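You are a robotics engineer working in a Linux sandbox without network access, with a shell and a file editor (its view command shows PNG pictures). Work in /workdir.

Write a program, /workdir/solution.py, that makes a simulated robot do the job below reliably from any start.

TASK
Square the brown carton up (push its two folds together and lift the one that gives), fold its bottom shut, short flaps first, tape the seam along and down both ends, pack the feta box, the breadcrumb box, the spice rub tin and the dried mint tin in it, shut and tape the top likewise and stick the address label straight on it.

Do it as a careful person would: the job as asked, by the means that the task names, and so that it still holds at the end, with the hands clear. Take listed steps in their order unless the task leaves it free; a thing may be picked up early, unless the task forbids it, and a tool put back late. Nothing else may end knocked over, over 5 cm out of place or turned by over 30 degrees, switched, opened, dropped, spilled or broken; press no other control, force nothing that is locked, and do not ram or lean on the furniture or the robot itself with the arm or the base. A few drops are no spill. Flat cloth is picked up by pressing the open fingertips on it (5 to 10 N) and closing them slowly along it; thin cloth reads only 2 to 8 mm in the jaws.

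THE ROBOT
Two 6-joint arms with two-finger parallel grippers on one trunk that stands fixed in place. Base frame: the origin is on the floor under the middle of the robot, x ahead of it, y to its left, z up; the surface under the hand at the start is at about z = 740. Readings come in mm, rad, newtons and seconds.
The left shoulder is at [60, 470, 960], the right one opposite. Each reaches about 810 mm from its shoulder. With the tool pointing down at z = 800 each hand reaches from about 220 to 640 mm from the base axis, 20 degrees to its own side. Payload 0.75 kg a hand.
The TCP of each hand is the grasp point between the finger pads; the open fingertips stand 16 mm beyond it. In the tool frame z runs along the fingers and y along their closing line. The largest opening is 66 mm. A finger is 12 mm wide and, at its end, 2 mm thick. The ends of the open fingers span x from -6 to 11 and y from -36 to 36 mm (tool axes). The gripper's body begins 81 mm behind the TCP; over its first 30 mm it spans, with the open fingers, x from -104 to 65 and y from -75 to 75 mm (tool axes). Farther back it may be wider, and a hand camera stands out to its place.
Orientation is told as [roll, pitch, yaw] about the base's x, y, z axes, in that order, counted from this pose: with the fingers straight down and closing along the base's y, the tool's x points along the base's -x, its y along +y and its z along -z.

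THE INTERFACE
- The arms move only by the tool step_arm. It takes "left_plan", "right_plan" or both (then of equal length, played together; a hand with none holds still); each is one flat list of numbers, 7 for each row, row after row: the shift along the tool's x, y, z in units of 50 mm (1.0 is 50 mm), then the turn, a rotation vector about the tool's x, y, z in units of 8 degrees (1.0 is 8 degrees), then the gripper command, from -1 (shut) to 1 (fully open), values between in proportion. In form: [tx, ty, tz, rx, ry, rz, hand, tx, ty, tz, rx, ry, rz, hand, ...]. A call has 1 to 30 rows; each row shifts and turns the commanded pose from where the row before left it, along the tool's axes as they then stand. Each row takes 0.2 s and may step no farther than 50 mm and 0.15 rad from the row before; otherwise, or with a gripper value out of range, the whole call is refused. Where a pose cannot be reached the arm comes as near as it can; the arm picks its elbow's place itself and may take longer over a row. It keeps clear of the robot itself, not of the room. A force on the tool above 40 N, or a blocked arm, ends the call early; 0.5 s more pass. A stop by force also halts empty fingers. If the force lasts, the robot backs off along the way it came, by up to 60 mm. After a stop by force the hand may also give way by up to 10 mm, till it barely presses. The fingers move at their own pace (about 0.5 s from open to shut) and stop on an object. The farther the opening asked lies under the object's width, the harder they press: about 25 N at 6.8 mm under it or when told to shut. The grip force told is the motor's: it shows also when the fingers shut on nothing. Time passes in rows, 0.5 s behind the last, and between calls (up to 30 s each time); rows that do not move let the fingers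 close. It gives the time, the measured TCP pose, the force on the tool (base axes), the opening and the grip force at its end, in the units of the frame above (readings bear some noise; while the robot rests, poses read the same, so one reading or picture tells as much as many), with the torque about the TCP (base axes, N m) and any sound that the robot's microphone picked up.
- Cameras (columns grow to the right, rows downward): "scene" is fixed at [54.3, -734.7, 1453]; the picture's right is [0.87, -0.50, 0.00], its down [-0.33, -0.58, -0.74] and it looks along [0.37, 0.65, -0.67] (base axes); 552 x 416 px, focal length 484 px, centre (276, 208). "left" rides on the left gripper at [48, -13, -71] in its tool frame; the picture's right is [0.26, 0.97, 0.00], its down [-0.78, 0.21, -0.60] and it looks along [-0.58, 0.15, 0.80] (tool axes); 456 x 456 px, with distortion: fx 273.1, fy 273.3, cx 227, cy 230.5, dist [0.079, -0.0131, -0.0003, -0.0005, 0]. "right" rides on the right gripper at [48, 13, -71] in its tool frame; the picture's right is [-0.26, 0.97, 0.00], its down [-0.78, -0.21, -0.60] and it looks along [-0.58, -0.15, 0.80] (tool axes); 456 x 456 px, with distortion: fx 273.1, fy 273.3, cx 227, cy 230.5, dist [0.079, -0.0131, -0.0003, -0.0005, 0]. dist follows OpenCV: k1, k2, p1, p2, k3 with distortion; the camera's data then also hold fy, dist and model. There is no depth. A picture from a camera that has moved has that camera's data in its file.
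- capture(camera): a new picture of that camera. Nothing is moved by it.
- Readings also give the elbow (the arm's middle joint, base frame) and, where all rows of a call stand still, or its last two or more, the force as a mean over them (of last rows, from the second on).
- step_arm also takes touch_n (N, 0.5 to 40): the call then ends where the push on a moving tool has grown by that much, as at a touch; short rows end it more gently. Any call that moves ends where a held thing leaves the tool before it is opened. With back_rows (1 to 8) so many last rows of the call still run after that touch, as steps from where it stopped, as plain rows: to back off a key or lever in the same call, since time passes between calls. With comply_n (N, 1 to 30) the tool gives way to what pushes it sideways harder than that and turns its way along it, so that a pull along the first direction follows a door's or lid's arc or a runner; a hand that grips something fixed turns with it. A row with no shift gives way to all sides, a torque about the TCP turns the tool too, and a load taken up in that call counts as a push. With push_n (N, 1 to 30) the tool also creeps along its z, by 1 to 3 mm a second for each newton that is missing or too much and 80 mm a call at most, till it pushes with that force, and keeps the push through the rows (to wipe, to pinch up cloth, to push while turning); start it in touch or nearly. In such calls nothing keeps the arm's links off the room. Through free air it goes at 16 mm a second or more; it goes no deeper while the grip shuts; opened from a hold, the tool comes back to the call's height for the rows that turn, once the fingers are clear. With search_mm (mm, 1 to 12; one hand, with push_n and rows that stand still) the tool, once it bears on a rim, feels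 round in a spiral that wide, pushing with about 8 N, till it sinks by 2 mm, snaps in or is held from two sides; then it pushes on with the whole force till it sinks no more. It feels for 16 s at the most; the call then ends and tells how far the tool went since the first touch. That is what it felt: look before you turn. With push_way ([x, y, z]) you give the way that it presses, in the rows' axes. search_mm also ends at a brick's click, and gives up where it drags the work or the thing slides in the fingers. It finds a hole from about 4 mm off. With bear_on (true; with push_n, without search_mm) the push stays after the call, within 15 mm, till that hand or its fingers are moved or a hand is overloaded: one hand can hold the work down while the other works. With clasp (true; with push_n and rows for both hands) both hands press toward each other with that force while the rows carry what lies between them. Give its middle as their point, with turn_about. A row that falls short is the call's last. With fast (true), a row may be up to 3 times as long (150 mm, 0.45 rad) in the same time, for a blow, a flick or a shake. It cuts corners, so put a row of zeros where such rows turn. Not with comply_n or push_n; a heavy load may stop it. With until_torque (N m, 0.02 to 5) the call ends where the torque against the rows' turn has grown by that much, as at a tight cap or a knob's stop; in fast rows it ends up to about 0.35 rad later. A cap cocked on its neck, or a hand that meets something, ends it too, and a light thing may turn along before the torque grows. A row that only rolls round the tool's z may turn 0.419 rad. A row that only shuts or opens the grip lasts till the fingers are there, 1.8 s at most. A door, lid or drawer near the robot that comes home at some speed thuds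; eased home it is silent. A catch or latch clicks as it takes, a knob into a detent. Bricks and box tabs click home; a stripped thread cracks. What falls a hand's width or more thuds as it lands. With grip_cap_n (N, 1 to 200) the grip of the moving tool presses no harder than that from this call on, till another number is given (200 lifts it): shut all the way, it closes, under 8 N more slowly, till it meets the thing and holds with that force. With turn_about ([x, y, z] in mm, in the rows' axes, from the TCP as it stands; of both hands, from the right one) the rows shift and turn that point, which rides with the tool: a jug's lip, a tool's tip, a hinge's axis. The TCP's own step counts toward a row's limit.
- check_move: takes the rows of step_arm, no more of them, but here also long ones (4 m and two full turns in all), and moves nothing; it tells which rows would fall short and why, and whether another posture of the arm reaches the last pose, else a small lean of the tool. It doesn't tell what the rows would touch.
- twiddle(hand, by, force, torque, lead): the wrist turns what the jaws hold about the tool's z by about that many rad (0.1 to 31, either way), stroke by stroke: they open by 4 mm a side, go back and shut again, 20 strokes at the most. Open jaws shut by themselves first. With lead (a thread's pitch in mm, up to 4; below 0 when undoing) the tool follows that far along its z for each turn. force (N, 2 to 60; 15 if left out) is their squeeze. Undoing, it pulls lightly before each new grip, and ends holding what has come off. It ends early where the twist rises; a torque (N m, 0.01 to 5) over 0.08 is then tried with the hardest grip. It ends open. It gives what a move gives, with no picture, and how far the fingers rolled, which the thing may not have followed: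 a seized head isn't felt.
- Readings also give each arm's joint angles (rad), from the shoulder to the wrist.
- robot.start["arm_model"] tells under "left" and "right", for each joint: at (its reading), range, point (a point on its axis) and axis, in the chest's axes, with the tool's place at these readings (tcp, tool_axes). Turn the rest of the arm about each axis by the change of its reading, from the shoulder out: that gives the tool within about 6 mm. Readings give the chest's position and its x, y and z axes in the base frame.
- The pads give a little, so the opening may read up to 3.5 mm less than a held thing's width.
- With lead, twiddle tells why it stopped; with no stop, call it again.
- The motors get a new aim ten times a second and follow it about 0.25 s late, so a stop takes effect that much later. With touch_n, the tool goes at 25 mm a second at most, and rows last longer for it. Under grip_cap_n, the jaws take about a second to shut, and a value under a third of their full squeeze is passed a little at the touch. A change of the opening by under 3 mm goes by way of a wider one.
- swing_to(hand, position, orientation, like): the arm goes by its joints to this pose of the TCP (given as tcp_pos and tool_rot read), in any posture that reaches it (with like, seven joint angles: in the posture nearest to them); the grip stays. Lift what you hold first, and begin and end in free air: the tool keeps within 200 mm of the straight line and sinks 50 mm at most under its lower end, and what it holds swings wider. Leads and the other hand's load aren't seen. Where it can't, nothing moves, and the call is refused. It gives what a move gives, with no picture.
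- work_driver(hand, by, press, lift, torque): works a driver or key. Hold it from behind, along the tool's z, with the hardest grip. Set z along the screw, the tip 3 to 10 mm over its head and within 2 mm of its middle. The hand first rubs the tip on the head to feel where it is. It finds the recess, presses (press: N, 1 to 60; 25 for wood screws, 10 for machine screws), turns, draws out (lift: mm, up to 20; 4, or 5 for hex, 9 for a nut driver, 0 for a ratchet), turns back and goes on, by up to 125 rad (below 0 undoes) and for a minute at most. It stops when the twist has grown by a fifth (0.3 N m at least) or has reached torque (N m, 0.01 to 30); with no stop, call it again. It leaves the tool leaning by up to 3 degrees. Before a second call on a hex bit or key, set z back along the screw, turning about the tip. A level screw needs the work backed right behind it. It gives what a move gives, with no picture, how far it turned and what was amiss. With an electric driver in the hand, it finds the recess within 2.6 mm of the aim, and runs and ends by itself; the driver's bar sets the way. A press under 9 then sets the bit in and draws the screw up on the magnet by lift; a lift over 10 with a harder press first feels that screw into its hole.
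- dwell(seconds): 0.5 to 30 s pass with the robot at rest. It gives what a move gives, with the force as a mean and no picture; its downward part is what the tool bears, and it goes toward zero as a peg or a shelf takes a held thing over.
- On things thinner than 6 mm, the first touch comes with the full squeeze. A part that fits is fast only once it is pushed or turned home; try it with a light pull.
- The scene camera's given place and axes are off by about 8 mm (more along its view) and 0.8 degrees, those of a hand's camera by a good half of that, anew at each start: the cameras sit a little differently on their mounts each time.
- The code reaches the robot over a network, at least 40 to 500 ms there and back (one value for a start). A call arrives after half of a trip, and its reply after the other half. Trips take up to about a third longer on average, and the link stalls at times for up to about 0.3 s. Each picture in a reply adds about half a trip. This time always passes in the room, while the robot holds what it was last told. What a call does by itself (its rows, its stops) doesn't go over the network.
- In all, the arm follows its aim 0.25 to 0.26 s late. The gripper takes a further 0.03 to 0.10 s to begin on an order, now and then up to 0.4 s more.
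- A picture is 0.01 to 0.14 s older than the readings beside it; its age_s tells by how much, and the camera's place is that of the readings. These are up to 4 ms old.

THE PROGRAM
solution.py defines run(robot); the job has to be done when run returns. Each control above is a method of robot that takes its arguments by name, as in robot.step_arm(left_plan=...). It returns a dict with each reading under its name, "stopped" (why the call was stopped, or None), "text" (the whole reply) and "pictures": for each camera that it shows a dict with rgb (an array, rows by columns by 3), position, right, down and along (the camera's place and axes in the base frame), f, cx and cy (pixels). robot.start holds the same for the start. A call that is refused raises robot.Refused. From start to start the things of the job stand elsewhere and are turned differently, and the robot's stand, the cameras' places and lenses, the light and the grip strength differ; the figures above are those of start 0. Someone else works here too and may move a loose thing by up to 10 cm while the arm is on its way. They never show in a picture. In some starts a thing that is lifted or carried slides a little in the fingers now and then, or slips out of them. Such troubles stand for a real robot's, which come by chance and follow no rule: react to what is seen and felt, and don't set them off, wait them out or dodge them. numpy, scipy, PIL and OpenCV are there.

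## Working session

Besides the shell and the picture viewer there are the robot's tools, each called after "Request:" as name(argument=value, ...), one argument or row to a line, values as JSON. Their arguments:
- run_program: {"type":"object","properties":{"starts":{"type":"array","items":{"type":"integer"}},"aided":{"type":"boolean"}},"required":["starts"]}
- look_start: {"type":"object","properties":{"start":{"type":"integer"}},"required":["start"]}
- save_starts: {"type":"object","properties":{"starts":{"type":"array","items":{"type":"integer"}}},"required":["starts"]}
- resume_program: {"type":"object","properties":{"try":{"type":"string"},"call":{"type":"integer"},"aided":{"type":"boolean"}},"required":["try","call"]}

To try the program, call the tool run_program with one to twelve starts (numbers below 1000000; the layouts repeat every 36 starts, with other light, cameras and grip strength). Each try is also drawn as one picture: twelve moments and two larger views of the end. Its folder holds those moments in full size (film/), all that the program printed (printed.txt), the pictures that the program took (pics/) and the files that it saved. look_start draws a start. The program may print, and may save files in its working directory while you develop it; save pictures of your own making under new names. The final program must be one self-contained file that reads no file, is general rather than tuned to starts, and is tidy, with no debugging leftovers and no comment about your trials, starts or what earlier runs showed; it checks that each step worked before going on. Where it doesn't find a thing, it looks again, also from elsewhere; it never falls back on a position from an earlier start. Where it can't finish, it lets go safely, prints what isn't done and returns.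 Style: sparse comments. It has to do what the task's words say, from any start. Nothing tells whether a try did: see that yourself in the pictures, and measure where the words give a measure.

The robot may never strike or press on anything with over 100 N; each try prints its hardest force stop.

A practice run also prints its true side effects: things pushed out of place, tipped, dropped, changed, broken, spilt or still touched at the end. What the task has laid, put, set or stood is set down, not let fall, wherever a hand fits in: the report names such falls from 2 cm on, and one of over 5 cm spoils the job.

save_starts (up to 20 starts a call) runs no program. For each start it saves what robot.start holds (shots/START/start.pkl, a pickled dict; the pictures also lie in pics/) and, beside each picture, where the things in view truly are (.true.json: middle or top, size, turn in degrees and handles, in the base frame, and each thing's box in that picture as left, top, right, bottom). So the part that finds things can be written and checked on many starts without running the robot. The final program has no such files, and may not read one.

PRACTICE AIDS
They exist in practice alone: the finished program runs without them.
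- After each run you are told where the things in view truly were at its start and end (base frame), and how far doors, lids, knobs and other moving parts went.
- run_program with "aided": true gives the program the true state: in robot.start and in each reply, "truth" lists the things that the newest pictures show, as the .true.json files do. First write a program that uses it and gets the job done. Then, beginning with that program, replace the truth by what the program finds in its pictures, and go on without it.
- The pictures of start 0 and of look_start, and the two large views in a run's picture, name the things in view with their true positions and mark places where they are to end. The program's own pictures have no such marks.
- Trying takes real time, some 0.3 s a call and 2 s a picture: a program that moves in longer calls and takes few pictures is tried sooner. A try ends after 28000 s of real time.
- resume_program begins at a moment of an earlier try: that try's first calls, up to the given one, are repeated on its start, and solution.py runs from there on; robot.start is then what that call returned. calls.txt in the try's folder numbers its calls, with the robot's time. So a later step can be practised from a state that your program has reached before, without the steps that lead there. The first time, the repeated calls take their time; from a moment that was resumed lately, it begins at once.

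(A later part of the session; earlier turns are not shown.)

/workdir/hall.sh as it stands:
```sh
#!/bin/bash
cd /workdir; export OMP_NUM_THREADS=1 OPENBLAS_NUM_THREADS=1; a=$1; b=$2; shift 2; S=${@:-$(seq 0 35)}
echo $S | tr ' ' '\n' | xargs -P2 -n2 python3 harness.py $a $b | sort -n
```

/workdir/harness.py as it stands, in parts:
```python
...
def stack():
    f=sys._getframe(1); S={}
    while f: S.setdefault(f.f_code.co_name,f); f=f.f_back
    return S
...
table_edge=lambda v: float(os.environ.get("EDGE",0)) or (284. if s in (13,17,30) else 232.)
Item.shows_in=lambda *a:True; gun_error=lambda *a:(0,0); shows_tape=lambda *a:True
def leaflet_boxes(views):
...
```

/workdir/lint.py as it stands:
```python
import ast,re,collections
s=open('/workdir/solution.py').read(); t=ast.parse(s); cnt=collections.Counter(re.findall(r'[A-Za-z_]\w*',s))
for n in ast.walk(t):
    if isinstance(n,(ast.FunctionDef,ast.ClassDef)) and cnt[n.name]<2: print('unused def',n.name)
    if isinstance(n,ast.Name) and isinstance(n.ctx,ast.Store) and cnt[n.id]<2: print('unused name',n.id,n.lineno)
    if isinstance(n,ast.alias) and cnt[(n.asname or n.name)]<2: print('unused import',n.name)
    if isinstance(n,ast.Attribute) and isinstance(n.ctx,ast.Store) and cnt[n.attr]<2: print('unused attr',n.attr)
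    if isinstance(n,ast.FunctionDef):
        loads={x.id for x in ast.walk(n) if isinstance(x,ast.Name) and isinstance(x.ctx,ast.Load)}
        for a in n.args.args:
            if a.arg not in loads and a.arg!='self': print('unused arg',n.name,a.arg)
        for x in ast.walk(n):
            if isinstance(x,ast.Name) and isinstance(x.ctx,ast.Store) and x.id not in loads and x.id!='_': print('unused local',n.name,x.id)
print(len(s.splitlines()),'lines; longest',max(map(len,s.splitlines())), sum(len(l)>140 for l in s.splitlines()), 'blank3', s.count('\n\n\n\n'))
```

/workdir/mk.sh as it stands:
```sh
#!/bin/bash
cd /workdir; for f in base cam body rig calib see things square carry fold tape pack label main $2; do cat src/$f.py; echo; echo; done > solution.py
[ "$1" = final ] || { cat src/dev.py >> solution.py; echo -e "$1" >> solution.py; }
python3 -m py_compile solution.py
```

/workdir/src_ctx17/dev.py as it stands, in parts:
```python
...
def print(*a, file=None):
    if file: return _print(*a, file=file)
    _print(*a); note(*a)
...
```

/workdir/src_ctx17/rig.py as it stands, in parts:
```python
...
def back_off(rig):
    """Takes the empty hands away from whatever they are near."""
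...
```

```bash
cd /workdir; sed -i 's/shows_tape=lambda \*a:True/shows_tape=lambda *a:True; tape_share=lambda *a:0/' harness.py; cat harness.py | sed -n 1,110p | cut -c1-220; (time SEED=5 X=x_relay.py timeout 250 ./hall.sh 4 9 2 14 2>&1 | tail -20 | cut -c1-250)
```

```text
"""Kinematic run over layouts: harness.py FIRST LAST layouts... [-v]"""
exec(open('/workdir/lib.py').read())
import io, warnings, contextlib as cl; warnings.simplefilter("ignore")
LAY=pickle.load(open('/workdir/lay0.pkl','rb')); verbose='-v' in sys.argv
start=pickle.load(open('/workdir/shots/0/start.pkl','rb'))
def stack():
    f=sys._getframe(1); S={}
    while f: S.setdefault(f.f_code.co_name,f); f=f.f_back
    return S
class Fake:
    Refused=type('Refused',(Exception,),{}); start=start; rows=0; held={}
    def reply(s):
        o=dict(start); o['stopped']=None; S=stack(); o['heard']='snap' if 'draw_tape' in S and rig.right.push@rig.right.push==0 else 'rip'; o['time_s']=s.rows*.2
        for h,a in rig.arms.items():
            q=a.goal-a.offset+A([0,.03,0,0,0,0])*(h=='right' and 'roll' in S and 'draw_tape' in S and 'x' in S['draw_tape'].f_locals); o[h+'_joint angles']=np.insert(q,2,0).tolist(); p,R=chain(h,q)[:2]
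            if 'fingers' in S and S['fingers'].f_locals['arm'] is a: s.held[h]=21 if 'take_gun' in S else S['pick_up'].f_locals['item'].size[1]-1 if 'pick_up' in S else 0
            if a.grip>-.99: s.held[h]=0
            o[h+'_tcp_pos']=p.tolist(); o[h+'_tool_rot']=Rot.from_matrix(R@DOWN).as_euler('xyz').tolist(); o[h+'_opening']=max(33*(a.grip+1),s.held.get(h,0))
        return o
    def step_arm(s,**k): s.rows+=max(len(v)//7 for n,v in k.items() if n.endswith('plan'))+4; return s.reply()
    def swing_to(s,**k): s.rows+=6; return s.reply()
    def dwell(s,seconds): s.rows+=5*seconds; return s.reply()
SKIP=('play','go','both','settle','travel','fingers','point_camera','lookouts','choose','<listcomp>','withdraw','stack','who','check','inspect','locate','__exit__')
def who(): return [n for n in stack() if n not in SKIP][0]
class HRig(Rig):
    def look(s,arm): s.robot.rows+=3; s.pics+=1; return 1
    def choose(s,arm,options,but=('carton','table','arm'),enough=12.):
        o,q=Rig.choose(s,arm,options,but,enough); sc=s.rate(arm,options[o],but)[0]
        if verbose: print('   pick',who(),arm.hand,round(sc),o,np.degrees(q).round())
        if sc<float(os.environ.get("SC",5)): s.notes.append(f'{who()}:{arm.hand[0]}={sc:.0f}')
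        return o,q
    def play(s,plans,rest=0):
        n=max(map(len,plans.values())); worst={}; w=who(); S=stack()
        skip={'carton'}|{f.f_locals[k].name for f in S.values() for k in ('item','gun','label') if f.f_code.co_name in ('pick_up','set_down','take_gun','reach_gun','lay_gun_down','take_label') and k in f.f_locals}|{'flap
        for i in sorted({*range(0,n,3),n-1}):
            B={}
            for a in s.arms.values():
                q,g=plans[a][min(i,len(plans[a])-1)][:2] if a in plans else (a.goal,a.grip); B[a.hand]=arm_shape(a,q,g)
                if a not in plans: continue
                P=B[a.hand][1][:-len(a.held)] if 0 else B[a.hand][1]
                D={k:clearance(P,b) for k,b in s.world.items() if k not in skip and not (a.load and w in ('set_down','pick_up'))}; D['lim']=a.ease(q)+2*('travel' in S)*9; D['deck']=clearance(arm_shape(a,q,1.)[1],[DECK])
                for k,d in D.items(): worst[a.hand[0]+':'+k[:6]]=min(worst.get(a.hand[0]+':'+k[:6],1e3),round(d))
            worst['hands']=min(worst.get('hands',1e3),round(clearance(B['left'][1],B['right'][0])))
        for k,d in worst.items():
            if d<(1 if 'lim' in k else 4): s.bad[w+':'+k]=min(s.bad.get(w+':'+k,99),d)
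        return Rig.play(s,plans,rest)
def calibrate(rig):
    rig.swing_to(rig.left,PARKED); rig.swing_to(rig.right,np.radians(SURVEY['right'][-1])); rig.robot.rows+=200; return []
def find(self,views,reach): return (L.pop(self.name) if self.name in L else self.pose),1.
for C in (Sleeve,Carton,Item,Gun,Label): C.find=find
Sleeve.gauge=Carton.gauge=Item.gauge=lambda s,v:1.
table_edge=lambda v: float(os.environ.get("EDGE",0)) or (284. if s in (13,17,30) else 232.)
Item.shows_in=lambda *a:True; gun_error=lambda *a:(0,0); shows_tape=lambda *a:True; tape_share=lambda *a:0
def leaflet_boxes(views):
    p=L.get('leaflet',(L['foot'],-280,0)); return [span((0,10),(-215,215),(0,330)).moved(A([*p[:2],TABLE]),rot(EZ,p[2])@rot(EY,36))]
_drag,_os=drag,open_sleeve
def drag(rig,sleeve,goal,ways): rig.notes.append(f'drag{len(ways)}{(goal.pose-sleeve.pose).round().astype(int)}'); _drag(rig,sleeve,goal,ways)
def open_sleeve(rig,sleeve,plan,offset): rig.notes.append(f'{plan[0][:2]}/{plan[1]}>{plan[2].at(-198,0,0)[:2].round().astype(int)}{plan[3][:2]}'.replace(', ',',')); _os(rig,sleeve,plan,offset)
_lg=lay_gun_down
def lay_gun_down(rig,gun,pose): _lg(rig,gun,pose)
if os.environ.get('X'): exec(open('/workdir/'+os.environ['X']).read())
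args=[int(a) for a in sys.argv[1:] if a!='-v']
for s in args[2:]:
    L=dict(LAY[s]); robot=Fake(); rig=HRig(robot); rig.notes=[]; rig.bad={}; rig.pics=0; job=Job(rig); t0=time.time(); out=io.StringIO()
    try:
        with cl.redirect_stdout(sys.stdout if verbose else out):
            for k,(name,step) in enumerate(job.steps()):
                if k<args[1]: step()
                if k<args[0]: rig.notes,rig.bad=[],{}
            if args[1]>9: job.clear_hands()
        res='ok'
    except Failed as e: res=f'FAILED {e}'
    except Exception: res="EXC "+repr(sys.exc_info()[1])+str(traceback.extract_tb(sys.exc_info()[2])[-1])
    print(s,res,f't={robot.rows*.2:.0f} p={rig.pics} cpu={time.time()-t0:.0f}',*rig.notes,*[f'{k}={d}' for k,d in rig.bad.items()],*set(out.getvalue().splitlines()),flush=True)
2 ok t=927 p=63 cpu=9 pin_aside:l:lim=-1 Trouble: the right arm finds no free way
14 ok t=958 p=65 cpu=8 pin_aside:l:lim=-1 Trouble: the right arm finds no room to work
real	0m17.821s
user	0m17.764s
sys	0m0.055s
```

```bash
cd /workdir; cat > x_tb.py <<'EOF'
@contextlib.contextmanager
def recovering(rig):
    try:
        yield
    except Failed as trouble:
        print(f'Trouble: {trouble}', [f.name for f in traceback.extract_tb(sys.exc_info()[2])][1:], list(stack())[2:5])
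        back_off(rig)
EOF
X=x_tb.py timeout 250 ./hall.sh 4 9 2 14 5 7 2>&1 | tail -20 | cut -c1-350; grep -n "def point_camera" -A22 src/calib.py src/see.py src/things.py | cut -d- -f3-
```

```text
2 ok t=915 p=59 cpu=9 pin_aside:l:lim=-1
5 ok t=942 p=61 cpu=6 pin_aside:l:lim=-1
7 ok t=951 p=61 cpu=6 pin_aside:l:lim=-1
14 ok t=945 p=61 cpu=8 pin_aside:l:lim=-1
src/see.py:1:def point_camera(rig, arm, target, distance, options, slant=0.24):
    """Gets the target into the picture, clear of the fingers, from the first good (lean, heading, roll)."""
    sight = camera_frame(arm.hand)[0] + unit([-slant, -0.25 * slant * SIDE[arm.hand], 0.96]) * distance
    poses = {(k, h, roll): lean(k, heading(h), roll) for k, h, roll in options}
    ways = {option: [Stop(target - R @ sight, R, 1.0)] * 2 for option, R in poses.items()}
    rig.travel(arm, rig.choose(arm, ways, (), enough=12)[1], 1.0, speed=42, rest=1)


def placed_at(points, poses):
    """The points, turned and shifted by each of the poses (x, y, degrees)."""
    poses = np.asarray(poses, float)
    poses = poses.reshape(poses.shape[:-1] + (1,) * (points.ndim - 1) + (3,))
    c, s = np.cos(np.radians(poses[..., 2])), np.sin(np.radians(poses[..., 2]))
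    x, y, z = np.moveaxis(points, -1, 0)
    return np.stack(np.broadcast_arrays(poses[..., 0] + c * x - s * y, poses[..., 1] + s * x + c * y, z), -1)


def pose_grid(pose, reach, step):
    lines = [c + np.arange(-(r // s), r // s + 1) * s for c, r, s in zip(pose, reach, step)]
    return np.stack(np.meshgrid(*lines), -1).reshape(-1, 3)


def climb(score, pose, step, rounds):
```

```bash
cd /workdir; cat x_relay.py; (cat x_relay.py x_tb.py > x_tb2.py);  SEED=5 X=x_tb2.py timeout 250 ./hall.sh 4 9 2 14 5 30 2>&1 | tail -20 | cut -c1-450
```

```text
_pu=pick_up; _sl=shove; dice=np.random.default_rng(int(sys.argv[3])+1000*int(os.environ.get('SEED',0))); _pa=pack_all; todo=[]; _G=[]
def shove(rig,room,arm,q,stops):
    _sl(rig,room,arm,q,stops); shift=stops[2].p-stops[1].p; tip=stops[1].p+stops[1].R@UNDER
    item=min(_G,key=lambda g: math.dist(g.centre[:2],tip[:2])); item.place(item.pose+shift); rig.notes.append(f'slide {item.name[:4]}{shift[:2].round()} {arm.hand[0]}{room:.0f}')
def pack_all(rig,box,goods): _G[:]=goods; todo[:]=[goods[dice.integers(4)] if dice.random()<.3 else goods[0]]; _pa(rig,box,goods)
def pick_up(rig,arm,it,toward,grip):
    if arm is rig.right and it in todo:
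        todo.clear(); p=it.pose.copy()
        rig.travel(arm, rig.choose(arm, {0: it.way(it.foot, toward, grip)}, (it.name, 'table'))[1], 1.0)
        for _ in range(400):
            d=heading(dice.uniform(0,360))*dice.uniform(55,100); it.place(p+d); it.floor=TABLE; P=it.boxes()[0].edges()
            c=clearance(P,rig.obstacles(it.name))
            if 3<c and P[:,0].min()>rig.edge: break
        else: it.place(p); d*=0
        rig.world[it.name]=it.boxes(); rig.notes.append(f'moved {it.name[:4]}{p.round()}->{it.pose[:2].round()} c={c:.0f}'); raise Failed('moved')
    _pu(rig,arm,it,toward,grip)
2 ok t=927 p=63 cpu=10 pin_aside:l:lim=-1 Trouble: the right arm finds no free way ['pack', 'pick_up', 'travel', 'free_route'] ['pack', 'pack_all', 'fill']
5 ok t=955 p=65 cpu=6 pin_aside:l:lim=-1 Trouble: the right arm finds no room to work ['pack', 'pick_up', 'choose', 'choose'] ['pack', 'pack_all', 'fill']
14 ok t=958 p=65 cpu=8 pin_aside:l:lim=-1 Trouble: the right arm finds no room to work ['pack', 'pick_up', 'choose', 'choose'] ['pack', 'pack_all', 'fill']
30 ok t=1019 p=67 cpu=10 moved spic[374.  69. -84.]->[397. -27.] c=7 pin_aside:l:lim=-1 Trouble: moved ['pack', 'pick_up'] ['pack', 'pack_all', 'fill']
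```

```bash
cd /workdir; ./mk.sh final; python3 lint.py; grep -c "truth" solution.py; cp solution.py final_083.py
```

```text
2410 lines; longest 166 6 blank3 1
0
```

Request:
run_program(
  starts=[310,313,316,319,322,325,328,331,334,337],
  aided=false,
)

```text
start 310: the program ran to its end; ended at 1197 s after 609 calls; force stops 0; side effects: none; picture: runs/083_start310/film.png
truly, at the start (base frame, mm): brown carton middle [445.0, -181.0, 742.0], turned -79.0 degrees; feta box middle [323.0, 254.0, 766.0], turned 4.0 degrees; brown carton inside top [401.0, -190.0, 823.0], turned -79.0 degrees; breadcrumb box middle [330.0, 158.0, 768.0], turned 4.0 degrees; spice rub tin middle [433.0, 262.0, 767.0], turned -86.0 degrees; dried mint tin middle [440.0, 166.0, 769.0], turned -86.0 degrees; address label middle [582.0, 83.0, 815.0], turned -85.0 degrees; goods board middle [375.0, 209.0, 744.0], turned -86.0 degrees; brown carton left bottom flap middle [353.0, -163.0, 748.0], turned to 0.0 degrees (shut 90.0, open 0.0); brown carton front bottom flap middle [356.0, -199.0, 742.0], turned to 0.0 degrees (shut 90.0, open 0.0); brown carton left wall middle [438.0, -147.0, 748.0], turned to 2.0 degrees (shut 90.0, open 0.0); brown carton back bottom flap middle [386.0, -356.0, 751.0], turned to 0.0 degrees (shut 90.0, open 0.0); brown carton left top flap middle [524.0, -130.0, 748.0], turned to 0.0 degrees (shut 90.0, open 0.0); label feeder middle [608.0, 85.0, 777.0], turned -85.0 degrees; brown carton front top flap middle [535.0, -163.0, 742.0], turned to 0.0 degrees (shut 90.0, open 0.0); brown carton back wall middle [476.0, -338.0, 751.0], turned to 178.0 degrees (shut 90.0, open 0.0)
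truly, at the end (base frame, mm): brown carton middle [452.0, -170.0, 792.0], turned -53.0 degrees; address label middle [354.0, -243.0, 845.0], turned -142.0 degrees; brown carton right top flap middle [433.0, -282.0, 839.0], turned to 90.0 degrees (shut 90.0, open 0.0); brown carton back top flap middle [355.0, -247.0, 843.0], turned to 90.3 degrees (shut 90.0, open 0.0); brown carton front top flap middle [419.0, -195.0, 843.0], turned to 90.2 degrees (shut 90.0, open 0.0); brown carton back wall middle [323.0, -271.0, 792.0], turned to 91.1 degrees (shut 90.0, open 0.0); brown carton right wall middle [458.0, -314.0, 792.0], turned to 88.9 degrees (shut 90.0, open 0.0); brown carton left top flap middle [342.0, -160.0, 839.0], turned to 90.0 degrees (shut 90.0, open 0.0); goods board middle [375.0, 209.0, 744.0], turned -86.0 degrees; brown carton left wall middle [316.0, -128.0, 792.0], turned to 88.9 degrees (shut 90.0, open 0.0); red tape gun middle [464.0, -585.0, 769.0], turned 0.0 degrees
truly, parts that move: brown carton left bottom flap turns from 90 (shut) to 0 (open) degrees: 0 at the start, 0 to 143.6 on the way, 89.7 at the end; brown carton front bottom flap turns from 90 (shut) to 0 (open) degrees: 0 at the start, 0 to 90.3 on the way, 90 at the end; brown carton left wall turns from 90 (shut) to 0 (open) degrees: 2 at the start, 2 to 135 on the way, 88.9 at the end; brown carton back bottom flap turns from 90 (shut) to 0 (open) degrees: 0 at the start, 0 to 90.4 on the way, 90 at the end; brown carton left top flap turns from 90 (shut) to 0 (open) degrees: 0 at the start, 0 to 143.9 on the way, 90 at the end; brown carton front top flap turns from 90 (shut) to 0 (open) degrees: 0 at the start, -97.7 to 90.4 on the way, 90.2 at the end; brown carton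 back wall turns from 90 (shut) to 0 (open) degrees: 178 at the start, 45 to 178 on the way, 91.1 at the end; brown carton back top flap turns from 90 (shut) to 0 (open) degrees: 0 at the start, -88.3 to 90.4 on the way, 90.3 at the end

start 313: the program ran to its end; ended at 1077 s after 567 calls; force stops 0; side effects: none; picture: runs/083_start313/film.png
truly, at the start (base frame, mm): brown carton middle [460.0, -163.0, 742.0], turned -90.0 degrees; feta box middle [443.0, 239.0, 766.0], turned -92.0 degrees; brown carton inside top [415.0, -163.0, 823.0], turned -90.0 degrees; breadcrumb box middle [347.0, 243.0, 768.0], turned -92.0 degrees; spice rub tin middle [439.0, 129.0, 767.0], turned 178.0 degrees; dried mint tin middle [343.0, 133.0, 769.0], turned 178.0 degrees; address label middle [581.0, 60.0, 815.0], turned -90.0 degrees; brown carton left bottom flap middle [372.0, -128.0, 748.0], turned to 0.0 degrees (shut 90.0, open 0.0); brown carton front bottom flap middle [368.0, -163.0, 742.0], turned to 0.0 degrees (shut 90.0, open 0.0); goods board middle [393.0, 193.0, 744.0], turned 178.0 degrees; brown carton left wall middle [459.0, -128.0, 748.0], turned to 2.0 degrees (shut 90.0, open 0.0); brown carton back bottom flap middle [369.0, -323.0, 751.0], turned to 0.0 degrees (shut 90.0, open 0.0); brown carton back wall middle [460.0, -323.0, 751.0], turned to 178.0 degrees (shut 90.0, open 0.0); brown carton right bottom flap middle [373.0, -358.0, 745.0], turned to -0.0 degrees (shut 90.0, open 0.0); brown carton left top flap middle [547.0, -127.0, 748.0], turned to 0.0 degrees (shut 90.0, open 0.0); brown carton front top flap middle [551.0, -162.0, 742.0], turned to 0.0 degrees (shut 90.0, open 0.0)
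truly, at the end (base frame, mm): brown carton middle [452.0, -180.0, 792.0], turned -53.0 degrees; address label middle [359.0, -253.0, 845.0], turned -140.0 degrees; brown carton right top flap middle [433.0, -291.0, 839.0], turned to 90.0 degrees (shut 90.0, open 0.0); brown carton back top flap middle [355.0, -256.0, 843.0], turned to 90.3 degrees (shut 90.0, open 0.0); brown carton front top flap middle [420.0, -205.0, 843.0], turned to 90.2 degrees (shut 90.0, open 0.0); brown carton right wall middle [458.0, -323.0, 792.0], turned to 89.5 degrees (shut 90.0, open 0.0); brown carton back wall middle [323.0, -281.0, 792.0], turned to 90.5 degrees (shut 90.0, open 0.0); brown carton left top flap middle [341.0, -170.0, 839.0], turned to 90.0 degrees (shut 90.0, open 0.0); red tape gun middle [441.0, -569.0, 769.0], turned 0.0 degrees; brown carton left wall middle [316.0, -138.0, 792.0], turned to 89.5 degrees (shut 90.0, open 0.0); goods board middle [393.0, 193.0, 744.0], turned 178.0 degrees
truly, parts that move: brown carton left bottom flap turns from 90 (shut) to 0 (open) degrees: 0 at the start, 0 to 144.2 on the way, 89.7 at the end; brown carton front bottom flap turns from 90 (shut) to 0 (open) degrees: 0 at the start, 0 to 90.4 on the way, 90 at the end; brown carton left wall turns from 90 (shut) to 0 (open) degrees: 2 at the start, 2 to 135 on the way, 89.5 at the end; brown carton back bottom flap turns from 90 (shut) to 0 (open) degrees: 0 at the start, 0 to 90.4 on the way, 90 at the end; brown carton back wall turns from 90 (shut) to 0 (open) degrees: 178 at the start, 45 to 178 on the way, 90.5 at the end; brown carton right bottom flap turns from 90 (shut) to 0 (open) degrees: -0 at the start, -0 to 143.3 on the way, 89.7 at the end; brown carton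 left top flap turns from 90 (shut) to 0 (open) degrees: 0 at the start, 0 to 143.8 on the way, 90 at the end; brown carton front top flap turns from 90 (shut) to 0 (open) degrees: 0 at the start, -96.2 to 90.3 on the way, 90.2 at the end

start 316: the program ran to its end; ended at 1162 s after 538 calls; force stops 0; side effects: none; picture: runs/083_start316/film.png
truly, at the start (base frame, mm): brown carton middle [459.0, -131.0, 742.0], turned -76.0 degrees; feta box middle [396.0, 186.0, 766.0], turned -95.0 degrees; brown carton inside top [415.0, -142.0, 823.0], turned -76.0 degrees; breadcrumb box middle [300.0, 194.0, 768.0], turned -95.0 degrees; spice rub tin middle [386.0, 76.0, 767.0], turned 175.0 degrees; dried mint tin middle [291.0, 84.0, 769.0], turned 175.0 degrees; address label middle [575.0, 147.0, 815.0], turned -103.0 degrees; goods board middle [344.0, 142.0, 744.0], turned 175.0 degrees; brown carton left bottom flap middle [365.0, -118.0, 748.0], turned to 0.0 degrees (shut 90.0, open 0.0); brown carton front bottom flap middle [370.0, -153.0, 742.0], turned to 0.0 degrees (shut 90.0, open 0.0); brown carton left wall middle [450.0, -97.0, 748.0], turned to 2.0 degrees (shut 90.0, open 0.0); brown carton back bottom flap middle [408.0, -308.0, 751.0], turned to 0.0 degrees (shut 90.0, open 0.0); label feeder middle [600.0, 141.0, 777.0], turned -103.0 degrees; brown carton right bottom flap middle [420.0, -341.0, 745.0], turned to -0.0 degrees (shut 90.0, open 0.0); brown carton back wall middle [497.0, -286.0, 751.0], turned to 178.0 degrees (shut 90.0, open 0.0); brown carton left top flap middle [535.0, -76.0, 748.0], turned to 0.0 degrees (shut 90.0, open 0.0)
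truly, at the end (base frame, mm): brown carton middle [461.0, -170.0, 792.0], turned -52.0 degrees; address label middle [370.0, -245.0, 845.0], turned -140.0 degrees; brown carton right top flap middle [444.0, -282.0, 839.0], turned to 90.0 degrees (shut 90.0, open 0.0); brown carton back top flap middle [367.0, -249.0, 843.0], turned to 90.3 degrees (shut 90.0, open 0.0); brown carton front top flap middle [429.0, -195.0, 843.0], turned to 90.2 degrees (shut 90.0, open 0.0); brown carton back wall middle [334.0, -274.0, 792.0], turned to 91.4 degrees (shut 90.0, open 0.0); brown carton right wall middle [470.0, -314.0, 792.0], turned to 88.6 degrees (shut 90.0, open 0.0); brown carton left top flap middle [352.0, -161.0, 839.0], turned to 90.0 degrees (shut 90.0, open 0.0); red tape gun middle [466.0, -504.0, 769.0], turned -22.0 degrees; brown carton left wall middle [326.0, -130.0, 792.0], turned to 88.6 degrees (shut 90.0, open 0.0); goods board middle [344.0, 142.0, 744.0], turned 175.0 degrees
truly, parts that move: brown carton left bottom flap turns from 90 (shut) to 0 (open) degrees: 0 at the start, 0 to 143.8 on the way, 89.7 at the end; brown carton front bottom flap turns from 90 (shut) to 0 (open) degrees: 0 at the start, 0 to 90.3 on the way, 90 at the end; brown carton left wall turns from 90 (shut) to 0 (open) degrees: 2 at the start, 2 to 135 on the way, 88.6 at the end; brown carton back bottom flap turns from 90 (shut) to 0 (open) degrees: 0 at the start, 0 to 90.3 on the way, 90 at the end; brown carton right bottom flap turns from 90 (shut) to 0 (open) degrees: -0 at the start, -0 to 144 on the way, 89.7 at the end; brown carton back wall turns from 90 (shut) to 0 (open) degrees: 178 at the start, 45 to 178 on the way, 91.4 at the end; brown carton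 left top flap turns from 90 (shut) to 0 (open) degrees: 0 at the start, 0 to 143.9 on the way, 90 at the end; brown carton front top flap turns from 90 (shut) to 0 (open) degrees: 0 at the start, -95 to 90.3 on the way, 90.2 at the end
Trouble: stopped in row 4 (left hand): the held thing left the tool; the commanded pose is now the measured one
Trouble: the feta box does not show where it was

start 319: the program ran to its end; ended at 1363 s after 615 calls; force stops 0; side effects: none; picture: runs/083_start319/film.png
truly, at the start (base frame, mm): brown carton middle [401.0, -180.0, 742.0], turned -63.0 degrees; feta box middle [428.0, 270.0, 766.0], turned -97.0 degrees; brown carton inside top [361.0, -200.0, 823.0], turned -63.0 degrees; breadcrumb box middle [332.0, 283.0, 768.0], turned -97.0 degrees; spice rub tin middle [414.0, 161.0, 767.0], turned 173.0 degrees; dried mint tin middle [318.0, 173.0, 769.0], turned 173.0 degrees; address label middle [562.0, 28.0, 815.0], turned -87.0 degrees; brown carton left bottom flap middle [307.0, -189.0, 748.0], turned to 0.0 degrees (shut 90.0, open 0.0); goods board middle [374.0, 229.0, 744.0], turned 173.0 degrees; brown carton left wall middle [384.0, -149.0, 748.0], turned to 2.0 degrees (shut 90.0, open 0.0); brown carton front bottom flap middle [320.0, -222.0, 742.0], turned to 0.0 degrees (shut 90.0, open 0.0); brown carton left top flap middle [462.0, -109.0, 748.0], turned to 0.0 degrees (shut 90.0, open 0.0); label feeder middle [588.0, 29.0, 777.0], turned -87.0 degrees; brown carton front top flap middle [482.0, -138.0, 742.0], turned to 0.0 degrees (shut 90.0, open 0.0); brown carton back bottom flap middle [393.0, -364.0, 751.0], turned to 0.0 degrees (shut 90.0, open 0.0); brown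 carton back wall middle [474.0, -322.0, 751.0], turned to 178.0 degrees (shut 90.0, open 0.0)
truly, at the end (base frame, mm): brown carton middle [458.0, -168.0, 792.0], turned -52.0 degrees; address label middle [368.0, -243.0, 845.0], turned -141.0 degrees; brown carton right top flap middle [440.0, -281.0, 839.0], turned to 90.0 degrees (shut 90.0, open 0.0); brown carton back top flap middle [363.0, -247.0, 843.0], turned to 90.3 degrees (shut 90.0, open 0.0); brown carton front top flap middle [426.0, -193.0, 843.0], turned to 90.2 degrees (shut 90.0, open 0.0); brown carton back wall middle [331.0, -272.0, 792.0], turned to 91.5 degrees (shut 90.0, open 0.0); brown carton right wall middle [466.0, -312.0, 792.0], turned to 88.5 degrees (shut 90.0, open 0.0); brown carton left top flap middle [349.0, -159.0, 839.0], turned to 90.0 degrees (shut 90.0, open 0.0); goods board middle [374.0, 229.0, 744.0], turned 173.0 degrees; red tape gun middle [484.0, -553.0, 769.0], turned 18.0 degrees; brown carton left wall middle [323.0, -128.0, 792.0], turned to 88.5 degrees (shut 90.0, open 0.0)
truly, parts that move: brown carton left bottom flap turns from 90 (shut) to 0 (open) degrees: 0 at the start, 0 to 144.1 on the way, 89.7 at the end; brown carton left wall turns from 90 (shut) to 0 (open) degrees: 2 at the start, 2 to 135.1 on the way, 88.5 at the end; brown carton front bottom flap turns from 90 (shut) to 0 (open) degrees: 0 at the start, 0 to 90.4 on the way, 90 at the end; brown carton left top flap turns from 90 (shut) to 0 (open) degrees: 0 at the start, 0 to 144 on the way, 90 at the end; brown carton front top flap turns from 90 (shut) to 0 (open) degrees: 0 at the start, -93 to 90.3 on the way, 90.2 at the end; brown carton back bottom flap turns from 90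 (shut) to 0 (open) degrees: 0 at the start, 0 to 90.4 on the way, 90 at the end; brown carton back wall turns from 90 (shut) to 0 (open) degrees: 178 at the start, 45 to 178 on the way, 91.5 at the end; brown carton back top flap turns from 90 (shut) to 0 (open) degrees: 0 at the start, -88.4 to 90.3 on the way, 90.3 at the end
Trouble: stopped in row 8 (right hand): the held thing left the tool; the commanded pose is now the measured one
Trouble: the tape gun does not show where it was
Trouble: stopped in row 11 (left hand): the held thing left the tool; the commanded pose is now the measured one

start 322: the program ran to its end; ended at 1294 s after 583 calls; force stops 0; side effects: none; picture: runs/083_start322/film.png
truly, at the start (base frame, mm): brown carton middle [409.0, -137.0, 742.0], turned -103.0 degrees; feta box middle [322.0, 155.0, 766.0], turned 6.0 degrees; brown carton inside top [366.0, -127.0, 823.0], turned -103.0 degrees; breadcrumb box middle [332.0, 59.0, 768.0], turned 6.0 degrees; spice rub tin middle [431.0, 166.0, 767.0], turned -84.0 degrees; dried mint tin middle [441.0, 70.0, 769.0], turned -84.0 degrees; address label middle [573.0, 33.0, 815.0], turned -85.0 degrees; goods board middle [375.0, 112.0, 744.0], turned -84.0 degrees; brown carton back wall middle [373.0, -293.0, 751.0], turned to 178.0 degrees (shut 90.0, open 0.0); brown carton left wall middle [417.0, -103.0, 748.0], turned to 2.0 degrees (shut 90.0, open 0.0); brown carton back top flap middle [462.0, -314.0, 751.0], turned to 0.0 degrees (shut 90.0, open 0.0); brown carton back bottom flap middle [284.0, -272.0, 751.0], turned to 0.0 degrees (shut 90.0, open 0.0); brown carton right wall middle [365.0, -327.0, 745.0], turned to 2.0 degrees (shut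 90.0, open 0.0); brown carton front top flap middle [498.0, -158.0, 742.0], turned to 0.0 degrees (shut 90.0, open 0.0); brown carton front bottom flap middle [320.0, -116.0, 742.0], turned to 0.0 degrees (shut 90.0, open 0.0); brown carton left top flap middle [502.0, -123.0, 748.0], turned to 0.0 degrees (shut 90.0, open 0.0)
truly, at the end (base frame, mm): brown carton middle [453.0, -170.0, 792.0], turned -52.0 degrees; address label middle [361.0, -244.0, 845.0], turned -142.0 degrees; brown carton right top flap middle [435.0, -282.0, 839.0], turned to 90.0 degrees (shut 90.0, open 0.0); brown carton back top flap middle [358.0, -248.0, 843.0], turned to 90.3 degrees (shut 90.0, open 0.0); brown carton front top flap middle [421.0, -195.0, 843.0], turned to 90.2 degrees (shut 90.0, open 0.0); brown carton right wall middle [461.0, -314.0, 792.0], turned to 88.8 degrees (shut 90.0, open 0.0); brown carton back wall middle [326.0, -273.0, 792.0], turned to 91.2 degrees (shut 90.0, open 0.0); brown carton left top flap middle [343.0, -161.0, 839.0], turned to 90.0 degrees (shut 90.0, open 0.0); red tape gun middle [420.0, -518.0, 769.0], turned -1.0 degrees; brown carton left wall middle [317.0, -129.0, 792.0], turned to 88.8 degrees (shut 90.0, open 0.0); goods board middle [375.0, 112.0, 744.0], turned -84.0 degrees
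truly, parts that move: brown carton back wall turns from 90 (shut) to 0 (open) degrees: 178 at the start, 45 to 178 on the way, 91.2 at the end; brown carton left wall turns from 90 (shut) to 0 (open) degrees: 2 at the start, 2 to 135 on the way, 88.8 at the end; brown carton back top flap turns from 90 (shut) to 0 (open) degrees: 0 at the start, -88.8 to 90.3 on the way, 90.3 at the end; brown carton back bottom flap turns from 90 (shut) to 0 (open) degrees: 0 at the start, 0 to 90.4 on the way, 90 at the end; brown carton right wall turns from 90 (shut) to 0 (open) degrees: 2 at the start, 2 to 135 on the way, 88.8 at the end; brown carton front top flap turns from 90 (shut) to 0 (open) degrees: 0 at the start, -95.8 to 90.3 on the way, 90.2 at the end; brown carton front bottom flap turns from 90 (shut) to 0 (open) degrees: 0 at the start, 0 to 90.3 on the way, 90 at the end; brown carton left top flap turns from 90 (shut) to 0 (open) degrees: 0 at the start, 0 to 143.3 on the way, 90 at the end

start 325: the program ran to its end; ended at 1220 s after 591 calls; force stops 0; side effects: none; picture: runs/083_start325/film.png
truly, at the start (base frame, mm): brown carton middle [403.0, -144.0, 742.0], turned -74.0 degrees; feta box middle [328.0, 136.0, 766.0], turned 81.0 degrees; brown carton inside top [360.0, -156.0, 823.0], turned -74.0 degrees; breadcrumb box middle [422.0, 120.0, 768.0], turned 81.0 degrees; spice rub tin middle [346.0, 244.0, 767.0], turned -9.0 degrees; dried mint tin middle [440.0, 229.0, 769.0], turned -9.0 degrees; address label middle [597.0, 118.0, 815.0], turned -73.0 degrees; goods board middle [383.0, 175.0, 744.0], turned -9.0 degrees; brown carton left bottom flap middle [309.0, -134.0, 748.0], turned to 0.0 degrees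 (shut 90.0, open 0.0); brown carton front bottom flap middle [315.0, -169.0, 742.0], turned to 0.0 degrees (shut 90.0, open 0.0); brown carton left wall middle [393.0, -110.0, 748.0], turned to 2.0 degrees (shut 90.0, open 0.0); brown carton back bottom flap middle [360.0, -323.0, 751.0], turned to 0.0 degrees (shut 90.0, open 0.0); brown carton left top flap middle [477.0, -86.0, 748.0], turned to 0.0 degrees (shut 90.0, open 0.0); brown carton back wall middle [447.0, -297.0, 751.0], turned to 178.0 degrees (shut 90.0, open 0.0); brown carton front top flap middle [491.0, -118.0, 742.0], turned to 0.0 degrees (shut 90.0, open 0.0); brown carton right bottom flap middle [373.0, -355.0, 745.0], turned to -0.0 degrees (shut 90.0, open 0.0)
truly, at the end (base frame, mm): brown carton middle [461.0, -178.0, 792.0], turned -52.0 degrees; address label middle [366.0, -253.0, 845.0], turned -141.0 degrees; brown carton back top flap middle [366.0, -256.0, 843.0], turned to 90.3 degrees (shut 90.0, open 0.0); brown carton right top flap middle [444.0, -290.0, 839.0], turned to 90.0 degrees (shut 90.0, open 0.0); brown carton front top flap middle [429.0, -203.0, 843.0], turned to 90.2 degrees (shut 90.0, open 0.0); brown carton back wall middle [334.0, -282.0, 792.0], turned to 91.0 degrees (shut 90.0, open 0.0); brown carton right wall middle [470.0, -322.0, 792.0], turned to 89.0 degrees (shut 90.0, open 0.0); brown carton left top flap middle [351.0, -170.0, 839.0], turned to 90.0 degrees (shut 90.0, open 0.0); red tape gun middle [421.0, -511.0, 769.0], turned 13.0 degrees; brown carton left wall middle [325.0, -138.0, 792.0], turned to 89.0 degrees (shut 90.0, open 0.0); goods board middle [383.0, 175.0, 744.0], turned -9.0 degrees
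truly, parts that move: brown carton left bottom flap turns from 90 (shut) to 0 (open) degrees: 0 at the start, 0 to 144 on the way, 89.7 at the end; brown carton front bottom flap turns from 90 (shut) to 0 (open) degrees: 0 at the start, 0 to 90.4 on the way, 90 at the end; brown carton left wall turns from 90 (shut) to 0 (open) degrees: 2 at the start, 2 to 135.1 on the way, 89 at the end; brown carton back bottom flap turns from 90 (shut) to 0 (open) degrees: 0 at the start, 0 to 90.3 on the way, 90 at the end; brown carton left top flap turns from 90 (shut) to 0 (open) degrees: 0 at the start, 0 to 143.7 on the way, 90 at the end; brown carton back wall turns from 90 (shut) to 0 (open) degrees: 178 at the start, 45 to 178 on the way, 91 at the end; brown carton front top flap turns from 90 (shut) to 0 (open) degrees: 0 at the start, -93.6 to 90.3 on the way, 90.2 at the end; brown carton right bottom flap turns from 90 (shut) to 0 (open) degrees: -0 at the start, -0 to 143.1 on the way, 89.7 at the end
Trouble: the load has left the hand
Trouble: the roller of the tape gun is not in sight

start 328: the program ran to its end; ended at 1036 s after 517 calls; force stops 0; side effects: none; picture: runs/083_start328/film.png
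truly, at the start (base frame, mm): brown carton middle [433.0, -84.0, 742.0], turned -85.0 degrees; feta box middle [333.0, 263.0, 766.0], turned -11.0 degrees; brown carton inside top [388.0, -89.0, 823.0], turned -85.0 degrees; breadcrumb box middle [316.0, 168.0, 768.0], turned -11.0 degrees; spice rub tin middle [441.0, 242.0, 767.0], turned -101.0 degrees; dried mint tin middle [424.0, 148.0, 769.0], turned -101.0 degrees; address label middle [593.0, 173.0, 815.0], turned -107.0 degrees; brown carton left bottom flap middle [342.0, -58.0, 748.0], turned to 0.0 degrees (shut 90.0, open 0.0); brown carton front bottom flap middle [342.0, -93.0, 742.0], turned to 0.0 degrees (shut 90.0, open 0.0); brown carton left wall middle [429.0, -49.0, 748.0], turned to 2.0 degrees (shut 90.0, open 0.0); brown carton back bottom flap middle [357.0, -252.0, 751.0], turned to 0.0 degrees (shut 90.0, open 0.0); brown carton back wall middle [448.0, -244.0, 751.0], turned to 178.0 degrees (shut 90.0, open 0.0); brown carton left top flap middle [516.0, -41.0, 748.0], turned to 0.0 degrees (shut 90.0, open 0.0); brown carton right bottom flap middle [364.0, -287.0, 745.0], turned to -0.0 degrees (shut 90.0, open 0.0); brown carton front top flap middle [524.0, -76.0, 742.0], turned to 0.0 degrees (shut 90.0, open 0.0); brown carton right wall middle [451.0, -279.0, 745.0], turned to 2.0 degrees (shut 90.0, open 0.0)
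truly, at the end (base frame, mm): brown carton middle [468.0, -179.0, 792.0], turned -52.0 degrees; address label middle [373.0, -253.0, 845.0], turned -141.0 degrees; brown carton back top flap middle [373.0, -257.0, 843.0], turned to 90.3 degrees (shut 90.0, open 0.0); brown carton right top flap middle [451.0, -291.0, 839.0], turned to 90.0 degrees (shut 90.0, open 0.0); brown carton front top flap middle [436.0, -204.0, 843.0], turned to 90.2 degrees (shut 90.0, open 0.0); brown carton back wall middle [341.0, -282.0, 792.0], turned to 91.4 degrees (shut 90.0, open 0.0); brown carton right wall middle [476.0, -323.0, 792.0], turned to 88.6 degrees (shut 90.0, open 0.0); brown carton left top flap middle [358.0, -170.0, 839.0], turned to 90.0 degrees (shut 90.0, open 0.0); red tape gun middle [477.0, -504.0, 769.0], turned 17.0 degrees; brown carton left wall middle [332.0, -139.0, 792.0], turned to 88.6 degrees (shut 90.0, open 0.0); goods board middle [372.0, 207.0, 744.0], turned -101.0 degrees
truly, parts that move: brown carton left bottom flap turns from 90 (shut) to 0 (open) degrees: 0 at the start, 0 to 144.8 on the way, 89.7 at the end; brown carton front bottom flap turns from 90 (shut) to 0 (open) degrees: 0 at the start, 0 to 90.3 on the way, 90 at the end; brown carton left wall turns from 90 (shut) to 0 (open) degrees: 2 at the start, 2 to 135 on the way, 88.6 at the end; brown carton back bottom flap turns from 90 (shut) to 0 (open) degrees: 0 at the start, 0 to 90.3 on the way, 90 at the end; brown carton back wall turns from 90 (shut) to 0 (open) degrees: 178 at the start, 45 to 178 on the way, 91.4 at the end; brown carton left top flap turns from 90 (shut) to 0 (open) degrees: 0 at the start, 0 to 144.3 on the way, 90 at the end; brown carton right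 bottom flap turns from 90 (shut) to 0 (open) degrees: -0 at the start, -0 to 143.9 on the way, 89.7 at the end; brown carton front top flap turns from 90 (shut) to 0 (open) degrees: 0 at the start, -95.3 to 90.4 on the way, 90.2 at the end

start 331: the program ran to its end; ended at 1339 s after 668 calls; force stops 0; side effects: none; picture: runs/083_start331/film.png
truly, at the start (base frame, mm): brown carton middle [422.0, -60.0, 742.0], turned -90.0 degrees; feta box middle [425.0, 256.0, 766.0], turned 177.0 degrees; brown carton inside top [377.0, -60.0, 823.0], turned -90.0 degrees; breadcrumb box middle [430.0, 352.0, 768.0], turned 177.0 degrees; spice rub tin middle [315.0, 262.0, 767.0], turned 87.0 degrees; dried mint tin middle [321.0, 357.0, 769.0], turned 87.0 degrees; address label middle [581.0, 160.0, 815.0], turned -90.0 degrees; goods board middle [380.0, 306.0, 744.0], turned 87.0 degrees; brown carton left bottom flap middle [335.0, -25.0, 748.0], turned to 0.0 degrees (shut 90.0, open 0.0); brown carton front bottom flap middle [331.0, -60.0, 742.0], turned to 0.0 degrees (shut 90.0, open 0.0); brown carton left wall middle [422.0, -25.0, 748.0], turned to 2.0 degrees (shut 90.0, open 0.0); brown carton back bottom flap middle [331.0, -220.0, 751.0], turned to 0.0 degrees (shut 90.0, open 0.0); brown carton left top flap middle [509.0, -25.0, 748.0], turned to 0.0 degrees (shut 90.0, open 0.0); brown carton front top flap middle [513.0, -60.0, 742.0], turned to 0.0 degrees (shut 90.0, open 0.0); brown carton back wall middle [422.0, -220.0, 751.0], turned to 178.0 degrees (shut 90.0, open 0.0); brown carton right bottom flap middle [335.0, -255.0, 745.0], turned to -0.0 degrees (shut 90.0, open 0.0)
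truly, at the end (base frame, mm): brown carton middle [456.0, -158.0, 792.0], turned -53.0 degrees; address label middle [362.0, -229.0, 845.0], turned -143.0 degrees; brown carton right top flap middle [437.0, -270.0, 839.0], turned to 90.0 degrees (shut 90.0, open 0.0); brown carton back top flap middle [360.0, -235.0, 843.0], turned to 90.2 degrees (shut 90.0, open 0.0); brown carton right wall middle [462.0, -302.0, 792.0], turned to 88.6 degrees (shut 90.0, open 0.0); brown carton front top flap middle [423.0, -183.0, 843.0], turned to 90.2 degrees (shut 90.0, open 0.0); brown carton back wall middle [327.0, -259.0, 792.0], turned to 91.4 degrees (shut 90.0, open 0.0); red tape gun middle [457.0, -460.0, 769.0], turned 21.0 degrees; brown carton left top flap middle [346.0, -147.0, 839.0], turned to 90.0 degrees (shut 90.0, open 0.0); goods board middle [380.0, 306.0, 744.0], turned 87.0 degrees; brown carton left wall middle [321.0, -116.0, 792.0], turned to 88.6 degrees (shut 90.0, open 0.0)
truly, parts that move: brown carton left bottom flap turns from 90 (shut) to 0 (open) degrees: 0 at the start, 0 to 144 on the way, 89.7 at the end; brown carton front bottom flap turns from 90 (shut) to 0 (open) degrees: 0 at the start, 0 to 90.3 on the way, 90 at the end; brown carton left wall turns from 90 (shut) to 0 (open) degrees: 2 at the start, 2 to 135 on the way, 88.6 at the end; brown carton back bottom flap turns from 90 (shut) to 0 (open) degrees: 0 at the start, 0 to 90.4 on the way, 90 at the end; brown carton left top flap turns from 90 (shut) to 0 (open) degrees: 0 at the start, 0 to 143.7 on the way, 90 at the end; brown carton front top flap turns from 90 (shut) to 0 (open) degrees: 0 at the start, -92.9 to 90.3 on the way, 90.2 at the end; brown carton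 back wall turns from 90 (shut) to 0 (open) degrees: 178 at the start, 45 to 178 on the way, 91.4 at the end; brown carton right bottom flap turns from 90 (shut) to 0 (open) degrees: -0 at the start, -0 to 144.4 on the way, 89.7 at the end
Trouble: the roller does not get over the edge
Trouble: the spice rub tin does not show where it was
Trouble: stopped in row 25 (right hand): the held thing left the tool; the commanded pose is now the measured one

start 334: the program ran to its end; ended at 1074 s after 527 calls; force stops 0; side effects: none; picture: runs/083_start334/film.png
truly, at the start (base frame, mm): brown carton middle [420.0, -121.0, 742.0], turned -71.0 degrees; feta box middle [411.0, 109.0, 766.0], turned -178.0 degrees; brown carton inside top [377.0, -136.0, 823.0], turned -71.0 degrees; breadcrumb box middle [407.0, 205.0, 768.0], turned -178.0 degrees; spice rub tin middle [301.0, 105.0, 767.0], turned 92.0 degrees; dried mint tin middle [297.0, 201.0, 769.0], turned 92.0 degrees; address label middle [572.0, 143.0, 815.0], turned -95.0 degrees; brown carton left bottom flap middle [325.0, -117.0, 748.0], turned to 0.0 degrees (shut 90.0, open 0.0); brown carton front bottom flap middle [333.0, -151.0, 742.0], turned to 0.0 degrees (shut 90.0, open 0.0); brown carton left wall middle [408.0, -88.0, 748.0], turned to 2.0 degrees (shut 90.0, open 0.0); goods board middle [361.0, 155.0, 744.0], turned 92.0 degrees; brown carton back bottom flap middle [386.0, -302.0, 751.0], turned to 0.0 degrees (shut 90.0, open 0.0); brown carton left top flap middle [491.0, -59.0, 748.0], turned to 0.0 degrees (shut 90.0, open 0.0); brown carton back wall middle [472.0, -272.0, 751.0], turned to 178.0 degrees (shut 90.0, open 0.0); brown carton front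 top flap middle [506.0, -91.0, 742.0], turned to 0.0 degrees (shut 90.0, open 0.0); brown carton back top flap middle [559.0, -242.0, 751.0], turned to 0.0 degrees (shut 90.0, open 0.0)
truly, at the end (base frame, mm): brown carton middle [445.0, -163.0, 792.0], turned -51.0 degrees; address label middle [351.0, -240.0, 845.0], turned -140.0 degrees; brown carton right top flap middle [429.0, -276.0, 839.0], turned to 90.0 degrees (shut 90.0, open 0.0); brown carton back top flap middle [351.0, -243.0, 843.0], turned to 90.3 degrees (shut 90.0, open 0.0); brown carton front top flap middle [413.0, -189.0, 843.0], turned to 90.2 degrees (shut 90.0, open 0.0); brown carton right wall middle [455.0, -307.0, 792.0], turned to 88.8 degrees (shut 90.0, open 0.0); brown carton back wall middle [319.0, -268.0, 792.0], turned to 91.2 degrees (shut 90.0, open 0.0); brown carton left top flap middle [335.0, -156.0, 839.0], turned to 90.0 degrees (shut 90.0, open 0.0); red tape gun middle [477.0, -481.0, 769.0], turned 18.0 degrees; brown carton left wall middle [309.0, -125.0, 792.0], turned to 88.8 degrees (shut 90.0, open 0.0); goods board middle [361.0, 155.0, 744.0], turned 92.0 degrees
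truly, parts that move: brown carton left bottom flap turns from 90 (shut) to 0 (open) degrees: 0 at the start, 0 to 143.8 on the way, 89.7 at the end; brown carton front bottom flap turns from 90 (shut) to 0 (open) degrees: 0 at the start, 0 to 90.3 on the way, 90 at the end; brown carton left wall turns from 90 (shut) to 0 (open) degrees: 2 at the start, 2 to 135 on the way, 88.8 at the end; brown carton back bottom flap turns from 90 (shut) to 0 (open) degrees: 0 at the start, 0 to 90.3 on the way, 90 at the end; brown carton left top flap turns from 90 (shut) to 0 (open) degrees: 0 at the start, 0 to 143.7 on the way, 90 at the end; brown carton back wall turns from 90 (shut) to 0 (open) degrees: 178 at the start, 45 to 178 on the way, 91.2 at the end; brown carton front top flap turns from 90 (shut) to 0 (open) degrees: 0 at the start, -96.9 to 90.3 on the way, 90.2 at the end; brown carton back top flap turns from 90 (shut) to 0 (open) degrees: 0 at the start, -88.9 to 90.3 on the way, 90.3 at the end

start 337: the program ran to its end; ended at 1147 s after 587 calls; force stops 0; side effects: none; picture: runs/083_start337/film.png
truly, at the start (base frame, mm): brown carton middle [477.0, -154.0, 742.0], turned -74.0 degrees; feta box middle [385.0, 123.0, 766.0], turned 95.0 degrees; brown carton inside top [434.0, -166.0, 823.0], turned -74.0 degrees; breadcrumb box middle [481.0, 131.0, 768.0], turned 95.0 degrees; spice rub tin middle [376.0, 233.0, 767.0], turned 5.0 degrees; dried mint tin middle [472.0, 240.0, 769.0], turned 5.0 degrees; address label middle [637.0, 98.0, 815.0], turned -91.0 degrees; goods board middle [429.0, 175.0, 744.0], turned 5.0 degrees; brown carton left bottom flap middle [383.0, -144.0, 748.0], turned to 0.0 degrees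 (shut 90.0, open 0.0); brown carton front bottom flap middle [389.0, -179.0, 742.0], turned to 0.0 degrees (shut 90.0, open 0.0); brown carton left wall middle [467.0, -120.0, 748.0], turned to 2.0 degrees (shut 90.0, open 0.0); brown carton back bottom flap middle [434.0, -333.0, 751.0], turned to 0.0 degrees (shut 90.0, open 0.0); label feeder middle [663.0, 97.0, 777.0], turned -91.0 degrees; brown carton left top flap middle [551.0, -96.0, 748.0], turned to 0.0 degrees (shut 90.0, open 0.0); brown carton back wall middle [522.0, -307.0, 751.0], turned to 178.0 degrees (shut 90.0, open 0.0); brown carton front top flap middle [565.0, -128.0, 742.0], turned to 0.0 degrees (shut 90.0, open 0.0)
truly, at the end (base frame, mm): brown carton middle [457.0, -172.0, 792.0], turned -51.0 degrees; address label middle [365.0, -248.0, 845.0], turned -139.0 degrees; brown carton right top flap middle [442.0, -284.0, 839.0], turned to 90.0 degrees (shut 90.0, open 0.0); brown carton back top flap middle [363.0, -251.0, 843.0], turned to 90.3 degrees (shut 90.0, open 0.0); brown carton front top flap middle [426.0, -198.0, 843.0], turned to 90.2 degrees (shut 90.0, open 0.0); brown carton back wall middle [332.0, -277.0, 792.0], turned to 91.0 degrees (shut 90.0, open 0.0); brown carton right wall middle [468.0, -315.0, 792.0], turned to 89.0 degrees (shut 90.0, open 0.0); brown carton left top flap middle [347.0, -165.0, 839.0], turned to 90.0 degrees (shut 90.0, open 0.0); red tape gun middle [461.0, -565.0, 769.0], turned 2.0 degrees; brown carton left wall middle [321.0, -134.0, 792.0], turned to 89.0 degrees (shut 90.0, open 0.0); goods board middle [429.0, 175.0, 744.0], turned 5.0 degrees
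truly, parts that move: brown carton left bottom flap turns from 90 (shut) to 0 (open) degrees: 0 at the start, 0 to 144.2 on the way, 89.7 at the end; brown carton front bottom flap turns from 90 (shut) to 0 (open) degrees: 0 at the start, 0 to 90.3 on the way, 90 at the end; brown carton left wall turns from 90 (shut) to 0 (open) degrees: 2 at the start, 2 to 135 on the way, 89 at the end; brown carton back bottom flap turns from 90 (shut) to 0 (open) degrees: 0 at the start, 0 to 90.3 on the way, 90 at the end; brown carton left top flap turns from 90 (shut) to 0 (open) degrees: 0 at the start, 0 to 144.3 on the way, 90 at the end; brown carton back wall turns from 90 (shut) to 0 (open) degrees: 178 at the start, 45 to 178 on the way, 91 at the end; brown carton front top flap turns from 90 (shut) to 0 (open) degrees: 0 at the start, -95.4 to 90.3 on the way, 90.2 at the end; brown carton back top flap turns from 90 (shut) to 0 (open) degrees: 0 at the start, -88 to 90.3 on the way, 90.3 at the end
Trouble: the feta box does not show where it was
Trouble: stopped in row 4 (right hand): the held thing left the tool; the commanded pose is now the measured one
```

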